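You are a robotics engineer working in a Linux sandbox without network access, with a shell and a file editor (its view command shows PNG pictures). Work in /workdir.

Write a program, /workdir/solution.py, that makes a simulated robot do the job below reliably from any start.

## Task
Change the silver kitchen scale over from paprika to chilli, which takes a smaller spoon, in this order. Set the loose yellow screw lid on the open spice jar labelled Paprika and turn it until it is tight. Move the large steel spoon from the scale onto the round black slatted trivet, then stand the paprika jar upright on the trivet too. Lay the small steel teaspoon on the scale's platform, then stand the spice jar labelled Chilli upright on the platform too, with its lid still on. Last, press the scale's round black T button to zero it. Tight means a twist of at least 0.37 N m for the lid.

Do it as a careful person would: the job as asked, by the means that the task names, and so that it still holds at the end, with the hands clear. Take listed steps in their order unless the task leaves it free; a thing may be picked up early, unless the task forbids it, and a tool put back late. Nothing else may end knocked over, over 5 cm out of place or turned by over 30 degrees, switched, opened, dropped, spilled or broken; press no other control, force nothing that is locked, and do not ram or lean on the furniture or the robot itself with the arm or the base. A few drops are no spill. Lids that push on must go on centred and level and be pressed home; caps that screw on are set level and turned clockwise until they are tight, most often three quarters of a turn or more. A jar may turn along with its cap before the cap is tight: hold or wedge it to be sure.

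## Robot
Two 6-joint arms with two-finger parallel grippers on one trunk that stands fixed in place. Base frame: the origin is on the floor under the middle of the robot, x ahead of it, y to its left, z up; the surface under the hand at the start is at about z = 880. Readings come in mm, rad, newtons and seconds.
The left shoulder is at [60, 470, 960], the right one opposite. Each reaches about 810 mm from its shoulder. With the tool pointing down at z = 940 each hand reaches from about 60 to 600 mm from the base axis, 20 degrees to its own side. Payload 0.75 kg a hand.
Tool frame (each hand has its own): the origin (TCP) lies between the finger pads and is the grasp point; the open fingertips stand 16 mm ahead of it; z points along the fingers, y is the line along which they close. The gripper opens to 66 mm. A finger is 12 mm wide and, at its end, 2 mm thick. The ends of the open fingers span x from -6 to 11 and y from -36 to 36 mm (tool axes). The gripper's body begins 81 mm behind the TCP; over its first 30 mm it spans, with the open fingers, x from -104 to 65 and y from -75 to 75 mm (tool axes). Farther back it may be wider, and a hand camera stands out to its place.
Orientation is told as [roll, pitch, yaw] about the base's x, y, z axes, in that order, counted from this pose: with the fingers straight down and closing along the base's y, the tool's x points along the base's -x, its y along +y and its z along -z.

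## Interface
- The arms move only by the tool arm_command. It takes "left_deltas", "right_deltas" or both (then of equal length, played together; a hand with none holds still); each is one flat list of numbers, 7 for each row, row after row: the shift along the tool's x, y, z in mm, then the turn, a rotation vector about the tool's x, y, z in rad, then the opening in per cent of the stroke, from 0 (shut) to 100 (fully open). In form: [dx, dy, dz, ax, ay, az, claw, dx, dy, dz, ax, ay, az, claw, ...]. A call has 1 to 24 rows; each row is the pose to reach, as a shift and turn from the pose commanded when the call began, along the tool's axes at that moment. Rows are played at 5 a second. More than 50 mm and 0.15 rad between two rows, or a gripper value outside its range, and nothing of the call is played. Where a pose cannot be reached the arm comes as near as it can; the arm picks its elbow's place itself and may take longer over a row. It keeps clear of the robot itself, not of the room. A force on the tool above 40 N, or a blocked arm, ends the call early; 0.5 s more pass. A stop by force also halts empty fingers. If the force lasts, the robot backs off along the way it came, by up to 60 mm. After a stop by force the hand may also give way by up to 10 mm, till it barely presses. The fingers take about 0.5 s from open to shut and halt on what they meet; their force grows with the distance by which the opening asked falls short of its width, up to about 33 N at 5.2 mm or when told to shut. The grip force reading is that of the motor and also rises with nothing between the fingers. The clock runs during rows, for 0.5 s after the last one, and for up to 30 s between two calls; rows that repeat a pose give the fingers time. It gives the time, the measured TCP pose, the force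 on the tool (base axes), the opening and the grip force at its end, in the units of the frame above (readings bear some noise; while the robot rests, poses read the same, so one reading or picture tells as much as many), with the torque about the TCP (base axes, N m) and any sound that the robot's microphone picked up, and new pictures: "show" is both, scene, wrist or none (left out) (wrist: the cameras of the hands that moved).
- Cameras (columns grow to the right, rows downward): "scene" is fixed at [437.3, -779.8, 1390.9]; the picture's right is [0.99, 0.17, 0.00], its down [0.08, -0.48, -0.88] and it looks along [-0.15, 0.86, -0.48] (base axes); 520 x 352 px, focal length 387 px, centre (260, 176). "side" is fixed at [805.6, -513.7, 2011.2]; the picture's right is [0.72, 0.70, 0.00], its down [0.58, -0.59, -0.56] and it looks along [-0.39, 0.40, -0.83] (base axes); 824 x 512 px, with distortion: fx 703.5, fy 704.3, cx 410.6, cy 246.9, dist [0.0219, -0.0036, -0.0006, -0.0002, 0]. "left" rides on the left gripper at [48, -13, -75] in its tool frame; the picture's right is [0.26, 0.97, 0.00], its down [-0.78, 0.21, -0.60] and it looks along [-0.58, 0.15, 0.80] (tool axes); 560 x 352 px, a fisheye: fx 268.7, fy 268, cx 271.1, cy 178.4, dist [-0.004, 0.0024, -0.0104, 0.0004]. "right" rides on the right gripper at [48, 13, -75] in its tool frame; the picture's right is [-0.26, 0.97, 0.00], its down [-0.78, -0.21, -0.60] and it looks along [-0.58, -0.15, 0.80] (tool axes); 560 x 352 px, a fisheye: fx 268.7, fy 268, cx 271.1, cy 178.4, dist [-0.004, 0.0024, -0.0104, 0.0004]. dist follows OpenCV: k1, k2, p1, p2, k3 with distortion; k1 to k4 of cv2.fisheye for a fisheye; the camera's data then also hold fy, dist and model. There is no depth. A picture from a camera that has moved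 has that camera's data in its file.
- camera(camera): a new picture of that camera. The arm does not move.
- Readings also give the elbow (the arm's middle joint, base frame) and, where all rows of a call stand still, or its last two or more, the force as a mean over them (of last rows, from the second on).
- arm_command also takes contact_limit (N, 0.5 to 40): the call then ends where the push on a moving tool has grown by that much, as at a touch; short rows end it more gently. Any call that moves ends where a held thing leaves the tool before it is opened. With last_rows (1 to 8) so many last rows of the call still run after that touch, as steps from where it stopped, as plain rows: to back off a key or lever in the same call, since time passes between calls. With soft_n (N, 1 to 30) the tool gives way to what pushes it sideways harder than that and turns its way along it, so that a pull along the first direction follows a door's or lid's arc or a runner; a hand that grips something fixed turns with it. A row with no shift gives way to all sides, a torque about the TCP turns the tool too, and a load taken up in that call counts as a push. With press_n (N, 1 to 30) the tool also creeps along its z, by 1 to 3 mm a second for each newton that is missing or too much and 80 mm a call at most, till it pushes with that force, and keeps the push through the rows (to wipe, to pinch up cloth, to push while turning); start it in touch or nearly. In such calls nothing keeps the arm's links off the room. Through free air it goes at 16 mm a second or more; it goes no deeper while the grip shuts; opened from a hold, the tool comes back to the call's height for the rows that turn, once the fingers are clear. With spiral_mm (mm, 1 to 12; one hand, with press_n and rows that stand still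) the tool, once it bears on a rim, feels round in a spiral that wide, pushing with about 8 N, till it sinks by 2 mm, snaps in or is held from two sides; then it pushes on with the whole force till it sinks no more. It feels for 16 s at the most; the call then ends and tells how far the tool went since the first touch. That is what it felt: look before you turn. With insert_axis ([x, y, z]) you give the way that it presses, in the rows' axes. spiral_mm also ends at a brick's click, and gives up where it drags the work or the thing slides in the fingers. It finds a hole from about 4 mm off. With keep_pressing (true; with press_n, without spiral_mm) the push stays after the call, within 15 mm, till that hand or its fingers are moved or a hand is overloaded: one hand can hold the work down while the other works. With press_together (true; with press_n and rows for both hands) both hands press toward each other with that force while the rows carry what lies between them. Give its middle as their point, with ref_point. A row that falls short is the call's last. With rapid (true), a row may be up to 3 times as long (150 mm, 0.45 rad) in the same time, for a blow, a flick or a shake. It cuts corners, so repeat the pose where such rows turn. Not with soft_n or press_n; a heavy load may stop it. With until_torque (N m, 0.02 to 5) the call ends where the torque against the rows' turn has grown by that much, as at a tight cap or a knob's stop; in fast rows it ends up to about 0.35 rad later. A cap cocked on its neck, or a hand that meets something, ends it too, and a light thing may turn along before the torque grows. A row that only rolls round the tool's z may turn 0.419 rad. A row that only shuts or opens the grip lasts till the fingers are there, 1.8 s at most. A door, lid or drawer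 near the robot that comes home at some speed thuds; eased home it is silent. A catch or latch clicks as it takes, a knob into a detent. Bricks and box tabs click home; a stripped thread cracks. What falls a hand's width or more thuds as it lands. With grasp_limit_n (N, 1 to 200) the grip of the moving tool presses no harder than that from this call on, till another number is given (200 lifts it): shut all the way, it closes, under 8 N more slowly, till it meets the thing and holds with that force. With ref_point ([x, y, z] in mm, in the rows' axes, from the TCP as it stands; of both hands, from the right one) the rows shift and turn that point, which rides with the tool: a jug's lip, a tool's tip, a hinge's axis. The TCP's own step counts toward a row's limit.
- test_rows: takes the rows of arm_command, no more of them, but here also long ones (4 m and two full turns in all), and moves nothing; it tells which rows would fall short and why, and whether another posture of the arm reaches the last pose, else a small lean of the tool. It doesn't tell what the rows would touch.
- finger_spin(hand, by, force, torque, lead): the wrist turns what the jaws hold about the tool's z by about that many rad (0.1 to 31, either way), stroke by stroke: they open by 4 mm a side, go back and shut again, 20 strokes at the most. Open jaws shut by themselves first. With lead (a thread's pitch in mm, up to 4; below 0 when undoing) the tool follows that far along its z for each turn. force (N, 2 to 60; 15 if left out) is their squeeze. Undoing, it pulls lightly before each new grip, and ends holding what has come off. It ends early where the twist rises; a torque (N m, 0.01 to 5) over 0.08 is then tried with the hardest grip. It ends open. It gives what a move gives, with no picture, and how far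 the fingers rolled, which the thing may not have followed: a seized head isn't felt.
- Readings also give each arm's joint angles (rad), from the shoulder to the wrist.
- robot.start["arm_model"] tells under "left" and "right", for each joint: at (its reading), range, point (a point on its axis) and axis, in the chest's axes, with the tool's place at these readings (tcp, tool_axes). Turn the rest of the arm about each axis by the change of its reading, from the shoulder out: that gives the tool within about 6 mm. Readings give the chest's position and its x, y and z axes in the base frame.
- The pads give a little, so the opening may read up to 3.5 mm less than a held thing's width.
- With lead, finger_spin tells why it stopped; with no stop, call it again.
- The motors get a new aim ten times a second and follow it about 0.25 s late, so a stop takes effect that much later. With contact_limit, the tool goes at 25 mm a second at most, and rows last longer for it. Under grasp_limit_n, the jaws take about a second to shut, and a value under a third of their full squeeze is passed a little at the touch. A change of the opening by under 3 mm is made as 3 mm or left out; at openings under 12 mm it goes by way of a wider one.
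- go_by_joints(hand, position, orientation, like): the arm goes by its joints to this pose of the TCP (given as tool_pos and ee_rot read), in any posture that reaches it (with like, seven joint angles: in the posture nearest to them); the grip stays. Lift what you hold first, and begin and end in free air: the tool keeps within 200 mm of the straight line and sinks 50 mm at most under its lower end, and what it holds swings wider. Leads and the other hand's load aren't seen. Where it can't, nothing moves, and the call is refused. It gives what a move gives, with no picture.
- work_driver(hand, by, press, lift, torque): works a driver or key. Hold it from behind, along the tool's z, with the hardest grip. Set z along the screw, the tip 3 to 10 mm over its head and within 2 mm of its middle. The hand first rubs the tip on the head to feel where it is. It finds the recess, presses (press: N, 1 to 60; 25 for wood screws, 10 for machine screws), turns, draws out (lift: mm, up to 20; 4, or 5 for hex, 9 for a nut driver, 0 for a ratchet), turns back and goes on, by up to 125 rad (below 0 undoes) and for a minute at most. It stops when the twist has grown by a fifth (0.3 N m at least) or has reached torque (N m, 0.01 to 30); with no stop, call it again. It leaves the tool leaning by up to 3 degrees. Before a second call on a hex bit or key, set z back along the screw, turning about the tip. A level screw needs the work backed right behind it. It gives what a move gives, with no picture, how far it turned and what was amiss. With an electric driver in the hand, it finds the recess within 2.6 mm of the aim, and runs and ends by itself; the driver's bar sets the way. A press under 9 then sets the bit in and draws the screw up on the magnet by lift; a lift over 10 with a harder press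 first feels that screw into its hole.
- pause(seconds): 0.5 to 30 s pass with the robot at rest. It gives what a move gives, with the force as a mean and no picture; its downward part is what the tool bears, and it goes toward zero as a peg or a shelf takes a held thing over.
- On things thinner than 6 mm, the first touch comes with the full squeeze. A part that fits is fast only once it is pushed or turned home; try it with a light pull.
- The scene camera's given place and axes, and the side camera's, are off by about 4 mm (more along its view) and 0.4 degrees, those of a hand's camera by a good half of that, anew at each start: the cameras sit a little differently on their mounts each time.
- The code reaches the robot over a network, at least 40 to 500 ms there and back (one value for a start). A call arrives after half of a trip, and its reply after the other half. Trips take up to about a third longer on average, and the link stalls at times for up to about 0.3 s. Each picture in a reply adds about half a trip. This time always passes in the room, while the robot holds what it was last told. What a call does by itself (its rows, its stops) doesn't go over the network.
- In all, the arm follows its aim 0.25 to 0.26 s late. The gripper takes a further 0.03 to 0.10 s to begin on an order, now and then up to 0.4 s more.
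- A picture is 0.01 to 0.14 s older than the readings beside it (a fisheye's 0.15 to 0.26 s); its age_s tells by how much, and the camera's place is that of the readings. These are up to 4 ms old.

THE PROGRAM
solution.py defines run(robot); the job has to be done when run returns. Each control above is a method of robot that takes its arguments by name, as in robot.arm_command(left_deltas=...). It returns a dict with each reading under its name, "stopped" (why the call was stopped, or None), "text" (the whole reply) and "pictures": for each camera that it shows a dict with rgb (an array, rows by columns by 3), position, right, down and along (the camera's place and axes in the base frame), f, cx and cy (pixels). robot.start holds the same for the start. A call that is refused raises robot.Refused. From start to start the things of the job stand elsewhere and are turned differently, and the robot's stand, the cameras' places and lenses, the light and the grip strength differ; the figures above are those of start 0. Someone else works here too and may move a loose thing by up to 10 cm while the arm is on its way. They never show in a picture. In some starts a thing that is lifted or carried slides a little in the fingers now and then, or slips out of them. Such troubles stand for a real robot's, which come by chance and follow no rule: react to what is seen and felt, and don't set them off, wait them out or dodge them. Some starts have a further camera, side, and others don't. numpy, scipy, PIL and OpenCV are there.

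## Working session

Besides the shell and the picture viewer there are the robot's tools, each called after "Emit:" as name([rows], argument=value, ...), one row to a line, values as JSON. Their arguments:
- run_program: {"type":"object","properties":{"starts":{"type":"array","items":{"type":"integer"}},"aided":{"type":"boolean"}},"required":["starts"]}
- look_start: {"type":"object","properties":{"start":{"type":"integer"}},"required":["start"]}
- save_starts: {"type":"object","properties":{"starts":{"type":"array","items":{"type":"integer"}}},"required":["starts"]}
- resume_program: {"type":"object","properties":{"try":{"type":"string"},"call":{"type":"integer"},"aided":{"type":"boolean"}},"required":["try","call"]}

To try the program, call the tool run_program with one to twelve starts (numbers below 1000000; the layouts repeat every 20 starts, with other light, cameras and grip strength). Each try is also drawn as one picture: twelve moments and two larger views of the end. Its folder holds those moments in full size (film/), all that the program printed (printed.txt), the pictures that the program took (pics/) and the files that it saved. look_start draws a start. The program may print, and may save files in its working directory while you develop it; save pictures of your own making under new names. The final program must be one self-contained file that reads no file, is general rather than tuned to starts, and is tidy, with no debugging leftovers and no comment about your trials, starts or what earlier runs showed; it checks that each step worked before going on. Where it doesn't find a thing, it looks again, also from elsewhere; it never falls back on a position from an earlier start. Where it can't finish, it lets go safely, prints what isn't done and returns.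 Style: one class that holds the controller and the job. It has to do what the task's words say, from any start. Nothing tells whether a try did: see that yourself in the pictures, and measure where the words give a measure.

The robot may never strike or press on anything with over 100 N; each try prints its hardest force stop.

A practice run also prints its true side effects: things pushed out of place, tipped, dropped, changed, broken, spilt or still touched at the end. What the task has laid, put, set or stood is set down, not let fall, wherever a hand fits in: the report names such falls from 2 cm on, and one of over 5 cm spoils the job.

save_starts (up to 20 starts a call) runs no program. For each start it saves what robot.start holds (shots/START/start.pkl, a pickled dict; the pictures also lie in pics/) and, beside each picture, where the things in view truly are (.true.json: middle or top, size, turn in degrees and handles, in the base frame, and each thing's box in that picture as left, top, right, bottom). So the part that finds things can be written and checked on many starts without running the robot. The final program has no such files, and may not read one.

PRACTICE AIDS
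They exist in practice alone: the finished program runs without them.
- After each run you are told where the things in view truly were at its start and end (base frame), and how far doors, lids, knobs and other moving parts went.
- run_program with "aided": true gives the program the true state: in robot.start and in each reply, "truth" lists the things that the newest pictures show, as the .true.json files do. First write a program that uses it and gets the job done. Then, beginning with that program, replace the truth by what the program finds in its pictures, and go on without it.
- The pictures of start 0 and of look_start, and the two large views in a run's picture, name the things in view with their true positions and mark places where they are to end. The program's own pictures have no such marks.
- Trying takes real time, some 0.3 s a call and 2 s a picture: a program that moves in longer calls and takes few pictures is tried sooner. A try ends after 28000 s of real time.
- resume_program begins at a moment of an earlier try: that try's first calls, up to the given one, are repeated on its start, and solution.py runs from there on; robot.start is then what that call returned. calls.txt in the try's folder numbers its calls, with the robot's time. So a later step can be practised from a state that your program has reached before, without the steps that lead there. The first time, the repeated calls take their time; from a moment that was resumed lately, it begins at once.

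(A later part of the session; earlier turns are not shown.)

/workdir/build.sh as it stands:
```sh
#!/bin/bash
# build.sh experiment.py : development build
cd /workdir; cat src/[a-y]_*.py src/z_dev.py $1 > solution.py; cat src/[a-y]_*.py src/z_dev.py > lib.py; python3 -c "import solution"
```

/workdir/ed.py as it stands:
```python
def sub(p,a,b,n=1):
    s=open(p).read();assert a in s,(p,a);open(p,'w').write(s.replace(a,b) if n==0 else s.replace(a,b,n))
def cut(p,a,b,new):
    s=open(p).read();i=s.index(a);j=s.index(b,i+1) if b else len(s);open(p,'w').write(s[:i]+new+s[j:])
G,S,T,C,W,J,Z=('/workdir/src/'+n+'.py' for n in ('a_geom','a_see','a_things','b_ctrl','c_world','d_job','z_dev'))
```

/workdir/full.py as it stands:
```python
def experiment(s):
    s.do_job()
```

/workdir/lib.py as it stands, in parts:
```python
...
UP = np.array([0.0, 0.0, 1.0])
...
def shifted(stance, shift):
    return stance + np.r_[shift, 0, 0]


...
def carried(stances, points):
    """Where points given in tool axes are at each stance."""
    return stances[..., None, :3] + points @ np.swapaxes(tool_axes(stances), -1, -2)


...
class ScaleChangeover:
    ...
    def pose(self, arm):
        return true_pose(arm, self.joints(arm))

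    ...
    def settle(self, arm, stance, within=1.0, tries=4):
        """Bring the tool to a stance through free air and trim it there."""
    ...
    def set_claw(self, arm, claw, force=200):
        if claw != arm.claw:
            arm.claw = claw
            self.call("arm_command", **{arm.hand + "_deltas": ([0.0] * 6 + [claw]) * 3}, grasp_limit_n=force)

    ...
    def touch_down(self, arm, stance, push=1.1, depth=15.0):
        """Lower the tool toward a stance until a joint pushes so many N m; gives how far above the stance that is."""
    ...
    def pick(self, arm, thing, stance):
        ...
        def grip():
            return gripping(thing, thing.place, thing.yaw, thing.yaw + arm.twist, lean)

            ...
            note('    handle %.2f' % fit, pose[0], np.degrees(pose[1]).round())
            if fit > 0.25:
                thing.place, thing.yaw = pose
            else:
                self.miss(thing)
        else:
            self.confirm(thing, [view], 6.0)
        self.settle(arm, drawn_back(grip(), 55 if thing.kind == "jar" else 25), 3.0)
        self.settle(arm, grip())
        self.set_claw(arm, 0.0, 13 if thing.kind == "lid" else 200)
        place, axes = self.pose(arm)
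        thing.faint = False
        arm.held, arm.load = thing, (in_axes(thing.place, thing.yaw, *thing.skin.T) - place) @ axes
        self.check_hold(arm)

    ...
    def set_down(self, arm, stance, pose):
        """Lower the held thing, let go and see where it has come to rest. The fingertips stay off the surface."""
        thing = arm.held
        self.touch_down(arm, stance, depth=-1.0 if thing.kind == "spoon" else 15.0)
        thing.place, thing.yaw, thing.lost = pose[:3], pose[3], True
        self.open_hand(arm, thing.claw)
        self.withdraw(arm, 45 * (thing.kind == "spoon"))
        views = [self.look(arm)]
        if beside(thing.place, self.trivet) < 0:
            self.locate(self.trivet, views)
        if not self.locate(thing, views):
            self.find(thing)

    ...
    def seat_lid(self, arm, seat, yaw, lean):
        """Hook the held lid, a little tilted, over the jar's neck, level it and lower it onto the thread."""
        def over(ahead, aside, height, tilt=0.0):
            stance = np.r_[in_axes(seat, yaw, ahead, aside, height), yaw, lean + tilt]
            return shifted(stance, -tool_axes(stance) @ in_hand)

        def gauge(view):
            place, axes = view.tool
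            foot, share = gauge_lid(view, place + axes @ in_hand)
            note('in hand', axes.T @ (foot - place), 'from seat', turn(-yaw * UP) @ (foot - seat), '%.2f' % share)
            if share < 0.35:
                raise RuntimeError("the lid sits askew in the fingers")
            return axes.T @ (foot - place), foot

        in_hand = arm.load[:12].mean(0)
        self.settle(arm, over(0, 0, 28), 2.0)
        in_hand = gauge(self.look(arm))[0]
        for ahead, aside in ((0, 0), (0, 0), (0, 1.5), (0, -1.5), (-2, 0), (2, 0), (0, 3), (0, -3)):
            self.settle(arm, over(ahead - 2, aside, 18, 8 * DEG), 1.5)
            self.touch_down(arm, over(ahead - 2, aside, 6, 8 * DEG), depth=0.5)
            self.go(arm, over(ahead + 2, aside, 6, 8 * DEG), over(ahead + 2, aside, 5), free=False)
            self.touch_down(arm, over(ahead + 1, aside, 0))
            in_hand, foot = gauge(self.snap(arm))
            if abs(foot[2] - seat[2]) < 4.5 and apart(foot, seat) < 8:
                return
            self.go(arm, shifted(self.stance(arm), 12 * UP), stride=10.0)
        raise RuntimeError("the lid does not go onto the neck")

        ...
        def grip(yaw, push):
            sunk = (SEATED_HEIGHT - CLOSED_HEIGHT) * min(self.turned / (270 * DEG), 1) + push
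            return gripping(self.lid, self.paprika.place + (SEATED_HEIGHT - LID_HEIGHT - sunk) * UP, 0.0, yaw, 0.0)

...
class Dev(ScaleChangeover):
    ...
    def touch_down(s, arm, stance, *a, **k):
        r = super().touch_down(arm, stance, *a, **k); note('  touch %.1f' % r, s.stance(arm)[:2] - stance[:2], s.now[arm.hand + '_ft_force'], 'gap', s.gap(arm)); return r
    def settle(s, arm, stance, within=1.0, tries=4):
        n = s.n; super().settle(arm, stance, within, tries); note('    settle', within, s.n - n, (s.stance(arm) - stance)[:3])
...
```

```bash
cd /workdir; cat src/a_see.py
```

```text
# ------------------------------------------------------------ finding things

def ramp(values, low, high):
    return np.clip((values - low) / (high - low), 0, 1).astype(np.float32)


def opened(image, size):
    return cv2.morphologyEx(image, cv2.MORPH_OPEN, cv2.getStructuringElement(cv2.MORPH_ELLIPSE, (size, size)))


def read_materials(view):
    """How much each pixel looks like the yellow lids, spice, steel, the trivet, or any sharp detail."""
    colour = 1 + view.warm / view.usual[1]
    lit = ramp(view.light, -2.4, -1.9)
    yellow = ramp(0.25 * np.clip(view.warm, 0, 1) - view.red, 0.04, 0.27) * ramp(view.light, -1.1, -0.7)
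    view.yellow = opened(np.minimum(yellow, ramp(colour, 0.28, 0.6)), 5)
    view.spice = ramp(view.red, 0.15, 0.4) * ramp(view.light + view.red, -1.3, -0.9)
    view.grey = ramp(colour, 0.8, 0.3) * ramp(-view.red, 0.05, 0.2) * lit
    view.black = ramp(-view.red, 0.03, 0.22) * ramp(-view.light, -0.15, 0.25)
    slopes = [cv2.Sobel(c, cv2.CV_32F, k, 1 - k) / 8 for c in (view.light, view.red) for k in (0, 1)]
    view.detail = np.sqrt(sum(s * s for s in slopes))
    view.fine = view.light - blur(view.light, 1.5)
    view.counter = view.wood.astype(np.float32)


def hand_shadow(view, load=None):
    """Mark the pixels that are clear of the fingers, of what they hold, and of the lens's rim."""
    rows, columns = np.indices(view.rgb.shape[:2])
    clear = (np.hypot(columns - view.centre[0], rows - view.centre[1]) < 1.03 * view.focal[0]).astype(np.uint8)
    place, axes = view.tool
    for side in (1, -1):
        corners = (FINGER_HULL + [0, view.gap / 2, 0]) * [1, side, 1]
        edge = np.concatenate([np.linspace(a, b, 8) for a, b in zip(corners, np.roll(corners, 1, 0))])
        cv2.fillConvexPoly(clear, cv2.convexHull(project(view, place + edge @ axes.T).astype(np.int32)), 0)
    if load is not None:
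        cv2.fillConvexPoly(clear, cv2.convexHull(project(view, place + load @ axes.T).astype(np.int32)), 0)
    view.clear = shrink(clear, 5).astype(np.float32)


def sweep(views, material, z, cell=2.5, around=None, reach=150.0):
    """A material laid out on the plane at height z: its mean over the views, their weight, and the grid."""
    corner, span = MAP_CORNER - 20, np.array(MAP_SHAPE) * MAP_CELL
    if around is not None:
        corner, span = around[:2] - reach, np.full(2, 2 * reach)
    grid = plane_grid(corner, (span / cell).astype(int), cell, z)
    total = weight = np.zeros(grid.shape[:2], np.float32)
    for view in views:
        pixels = project(view, grid)
        pixel_size = ((grid - view.place) ** 2).sum(-1) / max(view.place[2] - z, 1) / view.focal[0]
        own = sample(view.clear, pixels) * ramp(-pixel_size, -5.0, -3.5) / np.maximum(pixel_size, 1.2) ** 2
        total, weight = total + own * sample(getattr(view, material), pixels), weight + own
    return (total / (weight + 1e-6)).astype(np.float32), weight.astype(np.float32), grid


def contrast(image, seen, inside, outside):
    """The mean of an image under one stencil less its mean under another, at every place."""
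    means = []
    for stencil, unseen in ((inside, 0.0), (outside, 0.3)):
        stencil = (stencil / stencil.sum()).astype(np.float32)
        total, cover = (cv2.filter2D(layer, -1, stencil, borderType=cv2.BORDER_CONSTANT) for layer in (image * seen, seen))
        lack = np.maximum(0.65 - cover, 0)
        means.append((total + unseen * lack) / (cover + lack))
    return means[0] - means[1]


def best_places(views, material, z, stencils, reach, yaws=(0.0,), count=3, cell=2.5, around=None, allowed=None):
    """Poses (score, place, yaw) at which a flat shape stands out best in a material.

    stencils(u, v) tells for points in the shape's own axes whether they are in it, and just around it.
    """
    image, weight, grid = sweep(views, material, z, cell, around, 125.0 + reach)
    seen = weight > 0.02
    x, y = (np.indices((2 * int(reach / cell) + 1,) * 2) - int(reach / cell)) * cell
    scores = np.array([contrast(image, seen.astype(np.float32), *stencils(x * math.cos(yaw) + y * math.sin(yaw),
                                                                           y * math.cos(yaw) - x * math.sin(yaw)))
                       for yaw in yaws])
    if allowed is not None:
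        scores[:, ~allowed(grid)] = -1
    found = []
    for _ in range(count):
        k, i, j = np.unravel_index(scores.argmax(), scores.shape)
        found.append((float(scores[k, i, j]), grid[i, j].copy(), yaws[k]))
        scores[:, np.linalg.norm(grid - grid[i, j], axis=-1) < max(15, reach / 5)] = -1
    return found


def disc_stencils(radius, clear, rim):
    return lambda u, v: (np.hypot(u, v) < radius, (np.hypot(u, v) > clear) & (np.hypot(u, v) < rim))


def masked(view, image):
    return np.where(view.clear.T > 0, image.T, np.nan).T.astype(np.float32, order="C")


def cylinder_outline(view, place, radius, low, high, ends=(True, True), count=12):
    """Pixels on an upright cylinder's silhouette, and pixels just outside it."""
    place = at_height(place, 0)
    toward, tangent = bearing(view.place - place), math.acos(min(radius / (apart(view.place, place) + 1e-6), 1))
    along = np.linspace(0.05, 0.95, count)
    parts = [(toward + side * tangent + 0 * along, low + along * (high - low)) for side in (1, -1)]
    if ends[0]:
        parts.append((toward + tangent * (2 * along - 1), low + 0 * along))
    if ends[1]:
        parts += [(toward + side * (tangent + along * (math.pi - tangent)), high + 0 * along) for side in (1, -1)]
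    angle, z = np.hstack(parts)
    ways = np.c_[np.cos(angle), np.sin(angle), 0 * angle]
    points = place + radius * ways + z[:, None] * UP
    pixels, ahead = project(view, points), project(view, points + ways)
    run = np.vstack([np.gradient(part, axis=0) for part in np.split(pixels, len(parts))]) + 1e-6
    normal = unit(run)[:, ::-1] * [1, -1]
    return pixels, pixels + normal * np.sign(((ahead - pixels) * normal).sum(1) + 1e-9)[:, None]


def facing(views, place, most=4):
    """The nearest views that show a place."""
    shown = [v for v in views if sample(v.clear, project(v, place[None, None]))[0, 0] > 0.5]
    return sorted(shown, key=lambda view: np.linalg.norm(view.place - place))[:most]


def narrowing(views, place, slack):
    """Search reaches in pixels, from `slack` mm in the nearest view down to the finest."""
    zoom = max(view.focal[0] / np.linalg.norm(view.place - place) for view in views)
    return [max(round(slack * zoom * share), 2) for share in (1, 0.6, 0.3, 0.15, 0)]


def fit_lid(views, height, foot, yaw=0.0):
    """The thing (fit, foot, 0) of this height near this place that ends in a yellow lid."""
    top = foot + height * UP
    views = facing(views, top)
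    if not views:
        return 0.0, foot, 0.0

    def silhouette(view, x):
        middle, radius = at_height(x, top[2] - 0.7), LID_RADIUS + x[2]
        if apart(view.place, top) < 1.15 * LID_RADIUS:
            return rim_outline(view, ring(middle, radius), ring(middle, radius, turned=0.02))
        return cylinder_outline(view, middle, radius, top[2] - LID_HEIGHT + 0.5, middle[2], (height > LID_HEIGHT, True))

    x, share = fit_outline(lambda x: [silhouette(view, x) for view in views], [foot[0], foot[1], 0], [5, 5, 0.3],
                           [masked(view, view.yellow) for view in views], narrowing(views, top, 9), 0.12)
    return share, at_height(x, foot[2]), 0.0


def gauge_lid(view, foot):
    """The foot, height included, of a lid that is between the fingers, and how well the silhouette fits."""
    view = SimpleNamespace(**vars(view))
    hand_shadow(view)
    return fit_outline(lambda x: [cylinder_outline(view, x, LID_RADIUS - 0.3, x[2] + 0.8, x[2] + LID_HEIGHT - 1, count=16)],
                       foot, [6, 6, 6], [masked(view, view.yellow)], (22, 14, 8, 4, 2, 2), 0.12)


def spot_lids(views, height, level, around, allowed):
    """Rough poses (score, place, 0) of things of this height that stand at this level and end in a yellow lid."""
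    return best_places(views, "yellow", level + height - 2, disc_stencils(17, 27, 38), 40, around=around, allowed=allowed)


def edge_strength(view, foot, shifts, *cylinder):
    """For each shift of a cylinder, by how much the colour changes more across its silhouette than just outside."""
    (pixels, outside), *moved = (cylinder_outline(view, foot + nudge, *cylinder) for nudge in np.eye(4, 3, -1))
    points = pixels + np.tensordot(shifts, [part[0] - pixels for part in moved[:2]], 1)
    colour = masked(view, np.dstack([view.light, view.red, view.warm / 2]))
    changes = [np.sqrt(np.linalg.norm(sample(colour, points + (out + 1) * (outside - pixels), np.nan)
                                      - sample(colour, points + (out - 1) * (outside - pixels), np.nan), axis=-1)) for out in (0, 4.5)]
    return np.minimum(changes[0], 0.8) - np.minimum(changes[1], 0.8)


def fit_open_jar(views, height, foot, yaw=0.0):
    """The open jar (fit, foot, 0) near this place, by the silhouettes of its body and its neck."""
    views, z = facing(views, foot + SPICE_LEVEL * UP), foot[2]
    if not views:
        return 0.0, foot, 0.0
    parts = (JAR_RADIUS - 0.2, z + 12, z + 72, (False, False), 20), (NECK_RADIUS, z + 90, z + height - 1, (False, True), 10)
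    for step in (1.2, 0.25):
        shifts, fits = (np.indices((21, 21)).reshape(2, -1).T - 10) * step, 1.0
        for cylinder in parts:
            fits = fits * np.sqrt(shown_mean(np.hstack([edge_strength(view, foot, shifts, *cylinder) for view in views]), 0.6))
        foot = foot + np.r_[shifts[fits.argmax()], 0]
    lidded = shown_mean(mean_at(views, "yellow", ring(foot + height * UP, 10, 12)[None]), 0.3)[0] > 0.5
    return fits.max() * (not lidded), foot, 0.0


def spot_open_jars(views, height, level, around, allowed):
    """Rough poses (score, place, 0) of open jars that stand at this level."""
    return best_places(views, "spice", level + SPICE_LEVEL, disc_stencils(15, 34, 44), 45, around=around, allowed=allowed)


def shown_mean(values, least):
    """The mean of each row's numbers, kept above zero; less where under a share `least` of the row are numbers."""
    return np.maximum(np.nansum(values, 1) / np.maximum(np.isfinite(values).sum(1), least * values.shape[1]), 0.001)


def in_axes(place, yaw, u, v, z=0.0):
    """Points given along and across a thing's heading, and above its place."""
    u, v, z = (np.asarray(part, float)[..., None] for part in (u, v, z))
    return place + u * heading(yaw) + v * heading(yaw + math.pi / 2) + z * UP


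def mean_at(views, material, points):
    """The mean of a material at rows of points, over the views that show them; not a number where none does."""
    total = weight = np.zeros(points.shape[:-1])
    for view in views:
        pixels = project(view, points)
        own = (sample(view.clear, pixels) > 0.9) / np.linalg.norm(points - view.place, axis=-1) ** 3
        total, weight = total + own * sample(getattr(view, material), pixels), weight + own
    return np.where(weight > 0, total / (weight + 1e-15), np.nan)


def rim_outline(view, points, ahead):
    """Pixels of an edge's points and pixels just outside; `ahead` lie along the edge, anticlockwise from above."""
    pixels = project(view, points)
    return pixels, pixels + unit(project(view, ahead) - pixels)[:, ::-1] * [-1, 1]


def ring(place, radius, count=40, turned=0.0):
    angle = np.arange(count) * 2 * math.pi / count + turned
    return in_axes(place, 0.0, radius * np.cos(angle), radius * np.sin(angle))


def fit_disc(views, image_of, place, radius, slack):
    """The middle of a flat round thing near this place, and how well its edge fits."""
    views = facing(views, place)
    if not views:
        return place, 0.0

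    def outline(x):
        middle = at_height(x, place[2])
        return [rim_outline(view, ring(middle, radius + x[2]), ring(middle, radius + x[2], turned=0.02)) for view in views]

    x, share = fit_outline(outline, [place[0], place[1], 0], [5, 5, 0.5], [masked(view, image_of(view)) for view in views],
                           narrowing(views, place, slack), 0.12)
    return at_height(x, place[2]), share


def fit_scale(views, place, yaw):
    """The scale near this pose: how well its edges fit, the middle of its top, and its heading."""
    views = sorted(views, key=lambda view: np.linalg.norm(view.place - place))[:6]
    along = np.linspace(-1, 1, 14)
    (long, wide), one = SCALE_HALF, np.ones(14)
    u = np.r_[along * (long - 22), long * one, -along * (long - 22), -long * one]
    v = np.r_[-wide * one, along * (wide - 22), wide * one, -along * (wide - 22)]
    du, dv = np.repeat([1, 0, -1, 0], 14), np.repeat([0, 1, 0, -1], 14)

    def outline(x):
        middle = at_height(x, SCALE_TOP - 1)
        return [rim_outline(view, in_axes(middle, x[2], u, v), in_axes(middle, x[2], u + du, v + dv)) for view in views]

    x, share = fit_outline(outline, [place[0], place[1], yaw], [6, 6, 0.08], [masked(v, v.grey) for v in views],
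                           narrowing(views, place, 8), 0.15)
    return share, at_height(x, SCALE_TOP), x[2]


def button_mark(view, place):
    """From 0 to 1, how clearly a view shows a dark button at this place."""
    inside, outside = mean_at([view], "light", np.array([ring(place, 5.5, 12), ring(place, 12.5, 12)]))
    return float(np.nan_to_num(ramp(np.sort(outside)[2] - np.median(inside), 0.05, 0.3)))


def shows_zero(view, scale):
    """Whether the display has ink in its middle only, as for "0 g"; a weight on the platform fills its width."""
    along, across = np.meshgrid(BUTTON[0] + np.arange(-6.0, 9.0), np.r_[-24:-17, 18:25, -14:-4, 5:15])
    ink = np.ptp(mean_at([view], "light", in_axes(scale.place, scale.yaw, along, across)), axis=1)
    return bool(ink[:14].mean() < 0.45 * ink[14:].mean())


def find_counter_edge(views):
    """A point on the counter's front edge, and the heading from there into the counter."""
    edges = [(x, yaw) for x in np.arange(150.0, 340.0, 2.0) for yaw in np.arange(-8, 9) * DEG]
    along = np.linspace(-250, 300, 40)
    inside, outside = (mean_at(views, "counter", np.array([in_axes(np.array([x, 0, TABLE]), yaw, u, along) for x, yaw in edges]))
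                       for u in (3.0, -3.0))
    x, yaw = edges[np.nan_to_num(inside - outside).sum(1).argmax()]
    return np.array([x, 0, TABLE]), yaw


def find_scale(views):
    """Scales (fit, middle of the top, heading away from the end with the button)."""
    def stencils(u, v):
        beyond = np.maximum(abs(u) - SCALE_HALF[0], abs(v) - SCALE_HALF[1])
        return (beyond < -4) & (beyond > -30), (beyond > 8) & (beyond < 25)

    score, place, yaw = best_places(views, "grey", SCALE_TOP, stencils, 175, np.arange(-18, 18) * 5 * DEG, 1, 5.0)[0]
    share, place, yaw = fit_scale(views, place, yaw)
    marks = [sum(button_mark(view, in_axes(place, end, *BUTTON)) for view in views) for end in (yaw, yaw + math.pi)]
    return [(share, place, wrap(yaw + math.pi * np.argmax(marks)))] if score > 0.6 and share > 0.5 else []


def find_trivet(views, around=None):
    """Trivets (fit, middle of the top, heading of the slats)."""
    def stencils(u, v):
        radius = np.hypot(u, v)
        return abs(radius - TRIVET_RADIUS + 3) < 3.5, abs(radius - TRIVET_RADIUS - 14) < 6

    score, place, _ = best_places(views, "black", TRIVET_TOP - 2, stencils, 112, count=1, around=around)[0]
    place, share = fit_disc(views, lambda view: view.black, place, TRIVET_RADIUS - 0.5, 5)
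    yaws, along = np.arange(-90, 90) * DEG, np.linspace(-45, 45, 16)
    across = np.arange(-3, 3.1, 0.5) * SLAT_PITCH
    u, v = (part.ravel() for part in np.meshgrid(along, across))
    black = mean_at(facing(views, place), "black", np.array([in_axes(place, yaw, u, v) for yaw in yaws]))
    stripes = np.nan_to_num(black - 0.4) @ np.cos(2 * math.pi * v / SLAT_PITCH) / len(v)
    return [(share, at_height(place, TRIVET_TOP), yaws[stripes.argmax()])] if score > 0.2 and share > 0.45 and stripes.max() > 0.1 else []


def shows_trivet(view, trivet, counter):
    """Whether the trivet's rim is where it should be, with bare counter round it, so far as a view shows that."""
    rings = np.array([ring(trivet.place, TRIVET_RADIUS + out, 72) for out in (-3.5, 14, 22)])
    black = mean_at([view], "black", rings)
    seen = np.isfinite(black[0])
    right = (black[0] > 0.4) & ~((black[1:] > 0.4) & (beside(rings[1:], counter) < -8)).any(0)
    note('    rim', seen.sum(), np.mean(right[seen]) if seen.any() else '-')
    return seen.sum() < 8 or right[seen].mean() > 0.6


def spoon_shape(u):
    """Half width and height of the large spoon at distances u from its middle toward the bowl."""
    handle = np.interp(u, [-94.5, -92, -84, -55, 0, 30, 34], [0, 3.5, 5.6, 5.2, 2.8, 2.5, 0], 0, 0)
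    bowl = 19.3 * np.maximum(1 - ((u - 62) / 32.5) ** 2, 0) ** 0.7
    return np.maximum(handle, bowl), np.interp(u, [-94.5, -26, 10, 30, 94.5], [2, 9, 14, 14, 12])


def unlike_slats(view, points, trivet, inside):
    """For the pixels inside the trivet, by how much each is brighter or greyer than the rest of its slat or gap."""
    lane = np.round((points[inside] - trivet.place) @ heading(trivet.yaw + math.pi / 2) + TRIVET_RADIUS).astype(int)
    unlike = np.zeros(inside.shape, np.float32)
    if inside.any():
        colours = 0.7 * view.light[inside], -view.red[inside]
        usual = [median(colour, lane, np.arange(2 * int(TRIVET_RADIUS))) for colour in colours]
        unlike[inside] = np.min([sum(np.maximum(colour - along[lane + shift], 0) for colour, along in zip(colours, usual))
                                 for shift in range(-2, 3)], axis=0)
    return unlike


def read_steel(view, counter, scale, trivet, others):
    """A copy of a view with what shows of a spoon: its lack of colour on the counter, the break in the slats
    on the trivet, its edges on the scale. The other things, and what lies off the counter, count as hidden."""
    view, high, low = SimpleNamespace(**vars(view)), on_plane(view, SCALE_TOP), on_plane(view, TABLE)
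    off_scale, off_trivet = (np.array([beside(high, base), beside(low, base)]) for base in (scale, trivet))
    view.clear = view.clear * ((off_scale[0] < -6) | (off_scale.min(0) > 4)) * (beside(low, counter) < -3)
    for thing in others:
        pixels = project(view, in_axes(thing.place, thing.yaw, *thing.skin.T))
        cv2.fillConvexPoly(view.clear, cv2.convexHull(pixels.astype(np.int32)), 0)
    edges = blur(cv2.dilate(ramp(abs(view.fine), 0.015, 0.06), np.ones((3, 3))), 0.7)
    plain = ramp(-view.red, 0.04, 0.25) * np.where(off_trivet.min(0) < 3, ramp(view.light, 0.1, 0.4), 1)
    unlike = unlike_slats(view, high, trivet, (off_trivet.max(0) < -8) & (view.clear > 0))
    broken = cv2.morphologyEx(ramp(unlike, 0.1, 0.3), cv2.MORPH_CLOSE, np.ones((3, 3)))
    view.steel = np.where(off_scale[0] < -6, edges, np.maximum(plain, broken)).astype(np.float32)
    return view


def spoon_fit(views, size, places, yaws):
    """For each pose, how much more steel there is on a spoon's outline than beside it: in the bowl, in the handle."""
    u = np.r_[np.linspace(-88, 24, 18), 62 + 31 * np.sin(np.linspace(-1.1, 1.5, 10))]
    u, side, bowl = np.r_[u, u], np.repeat([-1, 1], len(u)), np.r_[u, u] > 30
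    half, height = spoon_shape(u)
    steel = []
    for out in (-2.2, -0.8, 4.0, 7.0):
        along = size * u + out * bowl * (u - 62) / 32
        across = side * (size * half + out * np.where(bowl, half / 19.5, 1))
        steel.append(mean_at(views, "steel", in_axes(places[:, None], yaws[:, None], along, across, size * height)))
    rise = (steel[0] + steel[1] - steel[2] - steel[3]) / 2
    return shown_mean(rise[:, bowl], 0.6), shown_mean(rise[:, ~bowl], 0.4)


def fit_spoon(views, size, place, yaw, whole=True):
    """The spoon (fit, middle, heading) near this pose; if not by the whole of it, then only across its handle."""
    views = facing(views, in_axes(place, yaw, 20 * size, 0), 5) or views
    for step in (1.0, 0.5, 0.2):
        du, dv, dyaw = (np.indices((9, 5, 5)).reshape(3, -1) - [[4], [2], [2]]) * step * np.array([[3.0 * whole], [2.2], [2.2 * DEG]])
        places, yaws = in_axes(place, yaw, du, dv), yaw + dyaw
        bowl, handle = spoon_fit(views, size, places, yaws)
        fits = np.sqrt(bowl * handle) if whole else handle
        place, yaw = places[fits.argmax()], yaws[fits.argmax()]
    return fits.max(), place, wrap(yaw)


def spot_spoons(views, size, level, around, allowed):
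    """Rough poses (score, middle, heading to the bowl) of spoons of this size that lie at this level."""
    def stencils(u, v):
        half = size * spoon_shape(u / size)[0]
        inside = abs(v) < half
        off = cv2.distanceTransform((~inside).astype(np.uint8), cv2.DIST_L2, 3) * 2.5
        return inside / (half + 4), (off > 5) & (off < 14)

    return best_places(views, "steel", level + 10 * size, stencils, 95 * size + 14, np.arange(-30, 30) * 6 * DEG,
                       around=around, allowed=allowed)


# For each kind of loose thing: how it is spotted, how it is fitted, and the fit at which it is there for sure.
FINDERS = {"spoon": (spot_spoons, fit_spoon, 0.45), "open jar": (spot_open_jars, fit_open_jar, 0.23),
           "jar": (spot_lids, fit_lid, 0.6), "lid": (spot_lids, fit_lid, 0.6)}
```

```bash
cd /workdir; cat rep.py; ls runs | tail -12; for r in runs/015*; do echo == $r; grep -E "in hand|LEG lid|see paprika" $r/notes.txt | head -12; done
```

```text
# rep.py run-prefix... : terse digest of runs
import sys,glob,re
for pre in sys.argv[1:]:
  for d in sorted(glob.glob('runs/'+pre+'*')):
    try: L=open(d+'/notes.txt').read().split('\n')
    except: print('==',d[5:],'no notes');continue
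    print('==',d[5:])
    for l in L:
        if re.match(r'SETBACK|  !!',l) and 'heard: click' not in l and 'stops so far' not in l: print('  ',l[:150])
    print('   seat tries',sum(l.startswith('in hand') for l in L)-1,'strokes',[(l.split()[1],re.search(r'([-.\d]+)\]',l)[1]) for l in L if l.startswith('stroke')],'rim',[l.split()[2][:4] for l in L if l.startswith('    rim')],
     'weak',[(m[1][:8],m[2],m[3][:4]) for l in L for m in [re.match(r"    see (.*?) (\[.*?\]) \['?(.*)",l)] if m and (m[3].startswith(']') or float(m[3][:4])<(.6 if m[1] in('trivet','scale') else 1.3))])
    print('   handle',*[l.split()[1] for l in L if l.startswith('    handle')],'| touch',*[l.split()[1] for l in L if l.startswith('  touch')],'| gaps',*[l.split()[3] for l in L if l.startswith('  carry')],'| maxz',*[int(float(l.split()[6])-float(l.split()[5])) for l in L if l.startswith('  carry')],'| minmatch',min([int(re.search(r' n (\d+)',l)[1]) for l in L if l.startswith('  look')] or [0]))
013_start168
014_start168
015_start160
015_start162
015_start164
015_start181
015_start183
015_start190
015_start191
015_start192
016_start160
017_start160
== runs/015_start160
    see paprika jar [7, 8, 9] ['2.97 [367.9 124.8 898. ] 0', '2.97 [367.8 124.7 898. ] 0', '2.66 [367.6 124.5 898. ] 0']
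LEG lid left [284.4  14.3 901.  270.    0. ] -> [ 369.3  123.3 1007.5  315.     0. ] 0.0s
    see paprika jar [12, 13] ['2.48 [368.9 125.4 898. ] 0', '2.47 [368.9 125.5 898. ] 0', '2.47 [368.7 125.3 898. ] 0']
in hand [ 1.7  0.  18.9] from seat [-1.  -0.5 25.9] 0.80
in hand [ 1.7  0.1 19. ] from seat [ 2.5  1.  10.2] 0.80
in hand [ 1.7  0.1 18.8] from seat [ 2.2 -0.5 10.1] 0.77
in hand [ 1.8  0.1 18.7] from seat [ 2.7 -0.1 10.6] 0.75
in hand [ 1.6  0.3 18.1] from seat [ 0.5 -0.6  1.3] 0.66
    see paprika jar [19] ['2.22 [368.6 123.7 898. ] 0', '2.18 [368.7 123.8 898. ] 0', '2.18 [368.7 123.8 898. ] 0']
    see paprika jar [20] ['2.52 [368.6 124.  898. ] 0', '2.52 [368.6 124.  898. ] 0', '2.52 [368.6 124.  898. ] 0']
    see paprika jar [21] ['2.44 [368.5 123.9 898. ] 0', '2.39 [368.5 123.9 898. ] 0', '2.39 [368.5 123.9 898. ] 0']
    see paprika jar [23] ['2.56 [253.2  79.9 880. ] 0', '2.56 [253.2  79.9 880. ] 0', '2.56 [253.2  79.9 880. ] 0']
== runs/015_start162
    see paprika jar [7, 8, 9] ['2.75 [388.9 169.  898. ] 0', '2.75 [388.9 168.9 898. ] 0', '2.75 [389.  168.9 898. ] 0']
LEG lid left [278.1  64.5 901.  270.    0. ] -> [ 390.3  167.6 1007.5  315.     0. ] 0.0s
    see paprika jar [12, 13] ['2.91 [389.5 168.9 898. ] 0', '2.90 [389.6 169.  898. ] 0', '2.89 [389.5 169.  898. ] 0']
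in hand [ 0.2  0.3 20.4] from seat [ 1.5  1.8 26.5] 0.62
in hand [ 0.6  0.1 20. ] from seat [ 1.5  0.2 -1.1] 0.68
    see paprika jar [16] ['1.92 [389.2 168.3 898. ] 0', '1.92 [389.2 168.3 898. ] 0']
    see paprika jar [17] ['2.48 [389.7 168.1 898. ] 0', '2.48 [389.7 168.1 898. ] 0']
    see paprika jar [18] ['2.48 [389.9 168.2 898. ] 0', '2.48 [389.9 168.2 898. ] 0', '1.15 [391.2 167.4 898. ] 0']
    see paprika jar [20] ['2.56 [245.7  77.6 880. ] 0', '2.56 [245.7  77.6 880. ] 0', '2.56 [245.7  77.6 880. ] 0']
    see paprika jar [21] ['2.39 [244.8  78.  880. ] 0', '2.39 [244.7  78.  880. ] 0', '2.35 [244.8  78.  880. ] 0']
    see paprika jar [22] ['2.56 [245.3  77.3 880. ] 0', '2.56 [245.3  77.3 880. ] 0', '2.56 [245.3  77.3 880. ] 0']
    see paprika jar [23] ['2.56 [245.8  77.  880. ] 0', '2.56 [245.8  77.  880. ] 0', '2.56 [245.8  77.  880. ] 0']
== runs/015_start164
    see paprika jar [7, 8, 9] ['2.55 [407.2 167.8 898. ] 0', '2.55 [407.3 167.8 898. ] 0', '2.54 [407.4 168.  898. ] 0']
LEG lid left [277.1  66.2 901.  225.    0. ] -> [ 408.6  166.4 1007.5  315.     0. ] 0.0s
    see paprika jar [12, 13] ['2.61 [407.6 168.3 898. ] 0', '2.61 [407.7 168.3 898. ] 0', '2.60 [407.4 168.2 898. ] 0']
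in hand [ 0.1  0.2 20.9] from seat [ 3.   0.4 26.5] 0.75
in hand [ 0.2  0.1 21. ] from seat [0.1 0.1 9.3] 0.77
in hand [ 0.2  0.1 20.9] from seat [1. 1. 9.] 0.71
in hand [ 0.3 -0.  20.8] from seat [ 1.1  1.7 -1.9] 0.77
    see paprika jar [18] ['1.62 [408.7 169.2 898. ] 0', '1.62 [408.7 169.2 898. ] 0']
    see paprika jar [19] ['2.35 [409.8 168.8 898. ] 0', '2.35 [409.8 168.8 898. ] 0']
    see paprika jar [20] ['2.48 [409.7 169.2 898. ] 0', '2.44 [409.7 169.2 898. ] 0', '2.35 [409.7 169.2 898. ] 0']
    see paprika jar [22] ['2.56 [245.6  80.4 880. ] 0', '2.56 [245.6  80.4 880. ] 0', '2.52 [245.8  80.3 880. ] 0']
    see paprika jar [23] ['2.05 [244.7  79.4 880. ] 0', '2.01 [244.8  79.4 880. ] 0', '2.01 [244.8  79.4 880. ] 0']
== runs/015_start181
    see paprika jar [7, 8, 9] ['2.70 [360.  162.8 898. ] 0', '2.60 [359.9 162.6 898. ] 0', '2.59 [359.8 162.8 898. ] 0']
LEG lid left [276.   69.4 901.  300.    0. ] -> [ 361.4  161.3 1007.5  315.     0. ] 0.0s
    see paprika jar [12, 13] ['2.72 [359.2 162.5 898. ] 0', '2.72 [359.2 162.5 898. ] 0', '2.54 [359.8 163.2 898. ] 0']
in hand [ 1.8  0.  19.6] from seat [-0.7  0.5 28.5] 0.77
in hand [ 1.8  0.1 19.6] from seat [ 2.  -0.   0.6] 0.77
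    see paprika jar [16] ['2.44 [360.7 159.9 898. ] 0', '2.44 [360.6 159.9 898. ] 0', '2.44 [360.7 159.9 898. ] 0']
    see paprika jar [17] ['2.26 [360.7 159.9 898. ] 0', '2.26 [360.7 160.  898. ] 0', '2.26 [360.8 160.  898. ] 0']
    see paprika jar [18] ['2.52 [360.7 160.1 898. ] 0', '2.52 [360.7 160.1 898. ] 0', '2.48 [360.7 160.1 898. ] 0']
    see paprika jar [20] ['2.56 [242.   79.5 880. ] 0', '2.56 [242.1  79.5 880. ] 0']
    see paprika jar [21] ['2.44 [242.2  79.4 880. ] 0', '2.44 [242.2  79.4 880. ] 0']
    see paprika jar [22] ['2.56 [241.9  79.3 880. ] 0', '2.56 [241.9  79.3 880. ] 0']
    see paprika jar [23] ['2.56 [242.   77.9 880. ] 0', '2.56 [242.   77.9 880. ] 0']
== runs/015_start183
    see paprika jar [7, 8, 9] ['2.18 [428.7 146.7 898. ] 0', '2.18 [428.7 146.7 898. ] 0', '2.17 [428.6 146.8 898. ] 0']
LEG lid left [280.8  72.2 901.  300.    0. ] -> [ 430.1  145.3 1007.5  315.     0. ] 0.0s
    see paprika jar [12, 13] ['2.92 [428.4 146.7 898. ] 0', '2.92 [428.5 146.8 898. ] 0', '2.91 [428.2 146.6 898. ] 0']
in hand [ 1.3  0.  20. ] from seat [ 1.1  1.1 27.7] 0.75
in hand [ 0.8  0.2 20.6] from seat [2.1 0.4 8.2] 0.73
in hand [ 0.8  0.2 20.4] from seat [1.1 1.4 9.3] 0.75
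in hand [ 1.4  0.1 20.1] from seat [ 2.1  2.1 -1.1] 0.75
    see paprika jar [18] ['2.35 [432.3 146.4 898. ] 0', '2.31 [432.3 146.4 898. ] 0']
    see paprika jar [19] ['2.52 [432.3 146.1 898. ] 0', '2.48 [432.3 146.1 898. ] 0', '2.48 [432.3 146.1 898. ] 0']
    see paprika jar [20] ['2.35 [432.1 146.4 898. ] 0', '2.35 [432.1 146.4 898. ] 0']
    see paprika jar [22] ['2.56 [247.7  79.6 880. ] 0', '2.56 [247.7  79.6 880. ] 0']
    see paprika jar [23] ['2.44 [246.6  79.7 880. ] 0', '2.44 [246.3  79.7 880. ] 0']
== runs/015_start190
    see paprika jar [7, 8, 9] ['2.46 [468.4 200.8 898. ] 0', '2.46 [468.4 200.8 898. ] 0', '2.18 [467.  201.1 898. ] 0']
LEG lid left [325.9  71.4 901.  240.    0. ] -> [ 470.1  199.8 1007.5  330.     0. ] 0.0s
    see paprika jar [12, 13] ['3.10 [468.5 201.2 898. ] 0', '3.09 [468.6 201.2 898. ] 0', '3.09 [468.7 201.1 898. ] 0']
in hand [ 1.9 -0.2 19.7] from seat [-0.5  0.1 27.2] 0.73
in hand [ 1.8  0.  19.9] from seat [ 2.   0.4 -0.8] 0.79
    see paprika jar [16] ['2.39 [468.6 201.  898. ] 0', '2.39 [468.6 201.  898. ] 0']
    see paprika jar [17] ['2.26 [469.2 201.3 898. ] 0', '2.26 [469.2 201.3 898. ] 0']
    see paprika jar [18] ['2.44 [469.1 201.2 898. ] 0', '2.44 [469.1 201.2 898. ] 0']
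    see paprika jar [20] ['2.56 [294.7  81.1 880. ] 0', '2.56 [294.7  81.1 880. ] 0']
    see paprika jar [21] ['2.39 [293.3  81.6 880. ] 0', '2.39 [293.3  81.6 880. ] 0', '2.39 [293.4  81.6 880. ] 0']
    see paprika jar [22] ['2.56 [294.5  81.  880. ] 0', '2.56 [294.5  81.  880. ] 0', '2.56 [294.5  81.  880. ] 0']
    see paprika jar [23] ['2.56 [294.3  80.4 880. ] 0', '2.56 [294.3  80.4 880. ] 0', '2.56 [294.3  80.4 880. ] 0']
== runs/015_start191
    see paprika jar [7, 8, 9] ['2.40 [408.6 112.2 898. ] 0', '2.32 [408.2 112.3 898. ] 0', '2.31 [408.1 112.2 898. ] 0']
LEG lid left [324.4  19.  901.  285.    0. ] -> [ 410.   110.8 1007.5  315.     0. ] 0.0s
    see paprika jar [12, 13] ['2.54 [408.6 113.  898. ] 0', '2.54 [408.4 112.9 898. ] 0', '2.53 [408.6 113.  898. ] 0']
in hand [ 1.4 -0.  20. ] from seat [-0.9  0.4 27.4] 0.75
in hand [ 1.5 -0.1 20. ] from seat [ 1.2  0.3 -1. ] 0.82
    see paprika jar [16] ['2.52 [408.3 112.5 898. ] 0', '2.52 [408.3 112.5 898. ] 0', '2.52 [408.3 112.5 898. ] 0']
    see paprika jar [17] ['2.31 [408.7 112.2 898. ] 0', '2.31 [408.7 112.2 898. ] 0', '2.31 [408.7 112.2 898. ] 0']
    see paprika jar [18] ['2.35 [408.6 112.5 898. ] 0', '2.35 [408.6 112.4 898. ] 0', '2.35 [408.6 112.4 898. ] 0']
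    see paprika jar [20] ['2.56 [289.4  70.  880. ] 0', '2.56 [289.4  70.  880. ] 0']
    see paprika jar [21] ['2.26 [289.   69.5 880. ] 0', '2.26 [289.   69.5 880. ] 0', '2.26 [289.   69.5 880. ] 0']
    see paprika jar [22] ['2.44 [289.4  69.8 880. ] 0', '2.44 [289.3  69.8 880. ] 0']
    see paprika jar [23] ['2.26 [290.1  69.2 880. ] 0', '2.26 [290.   69.2 880. ] 0']
== runs/015_start192
    see paprika jar [7, 8, 9] ['2.59 [429.4 170.3 898. ] 0', '2.59 [429.5 170.2 898. ] 0', '2.59 [429.5 170.4 898. ] 0']
LEG lid left [285.8  64.6 901.  225.    0. ] -> [ 430.8  168.9 1007.5  315.     0. ] 0.0s
    see paprika jar [12, 13] ['2.49 [430.4 170.4 898. ] 0', '2.49 [430.2 170.4 898. ] 0', '2.48 [430.3 170.3 898. ] 0']
in hand [ 1.5  0.1 20.9] from seat [ 1.   0.2 27.8] 0.73
in hand [ 1.6  0.2 20.7] from seat [ 1.9  1.1 -0.8] 0.71
    see paprika jar [16] ['1.54 [430.8 170.5 898. ] 0', '1.54 [430.8 170.5 898. ] 0', '1.07 [436.3 167.8 898. ] 0']
    see paprika jar [17] ['1.84 [430.9 170.  898. ] 0', '1.84 [430.9 170.  898. ] 0']
    see paprika jar [18] ['2.31 [431.6 170.1 898. ] 0', '2.31 [431.6 170.1 898. ] 0']
    see paprika jar [20] ['2.56 [254.2  49.6 880. ] 0', '2.56 [254.2  49.6 880. ] 0']
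    see paprika jar [21] ['2.39 [254.5  50.3 880. ] 0', '2.39 [254.5  50.3 880. ] 0', '2.39 [254.6  50.3 880. ] 0']
    see paprika jar [22] ['2.56 [254.   49.1 880. ] 0', '2.56 [254.   49.1 880. ] 0', '2.56 [254.   49.1 880. ] 0']
    see paprika jar [23] ['2.56 [254.   49.5 880. ] 0', '2.56 [254.   49.5 880. ] 0', '2.56 [254.   49.5 880. ] 0']
```

```bash
cd /workdir; cat > tmp/e.py <<'EOF'
import sys; sys.path.insert(0,'/workdir')
from ed import *
sub(W,'''        self.settle(arm, grip())
        self.set_claw(arm, 0.0, 13''','''        stance = grip()
        if thing.kind == "spoon":
            # Fingertips that drag on the surface as they shut roll a spoon over, so they feel for the surface first.
            self.settle(arm, shifted(stance, 6 * UP), 1.5)
            stance = shifted(stance, (self.touch_down(arm, stance, depth=8.0) + 2.2) * UP)
        self.settle(arm, stance)
        self.set_claw(arm, 0.0, 13''')
sub(W,'''        thing = arm.held
        self.touch_down(arm, stance, depth''','''        thing = arm.held
        stance = shifted(stance, (pose[2] - carried(stance, arm.load)[:, 2].min()) * UP)
        self.touch_down(arm, stance, depth''')
sub(J,'((0, 0), (0, 0), (0, 1.5), (0, -1.5), (-2, 0), (2, 0), (0, 3), (0, -3))','((0, 0), (0, 1.5), (0, -1.5), (-2, 0), (2, 0), (0, 3), (0, -3), (0, 0))')
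EOF
python3 tmp/e.py && ./build.sh full.py && echo ok
```

```text
ok
```

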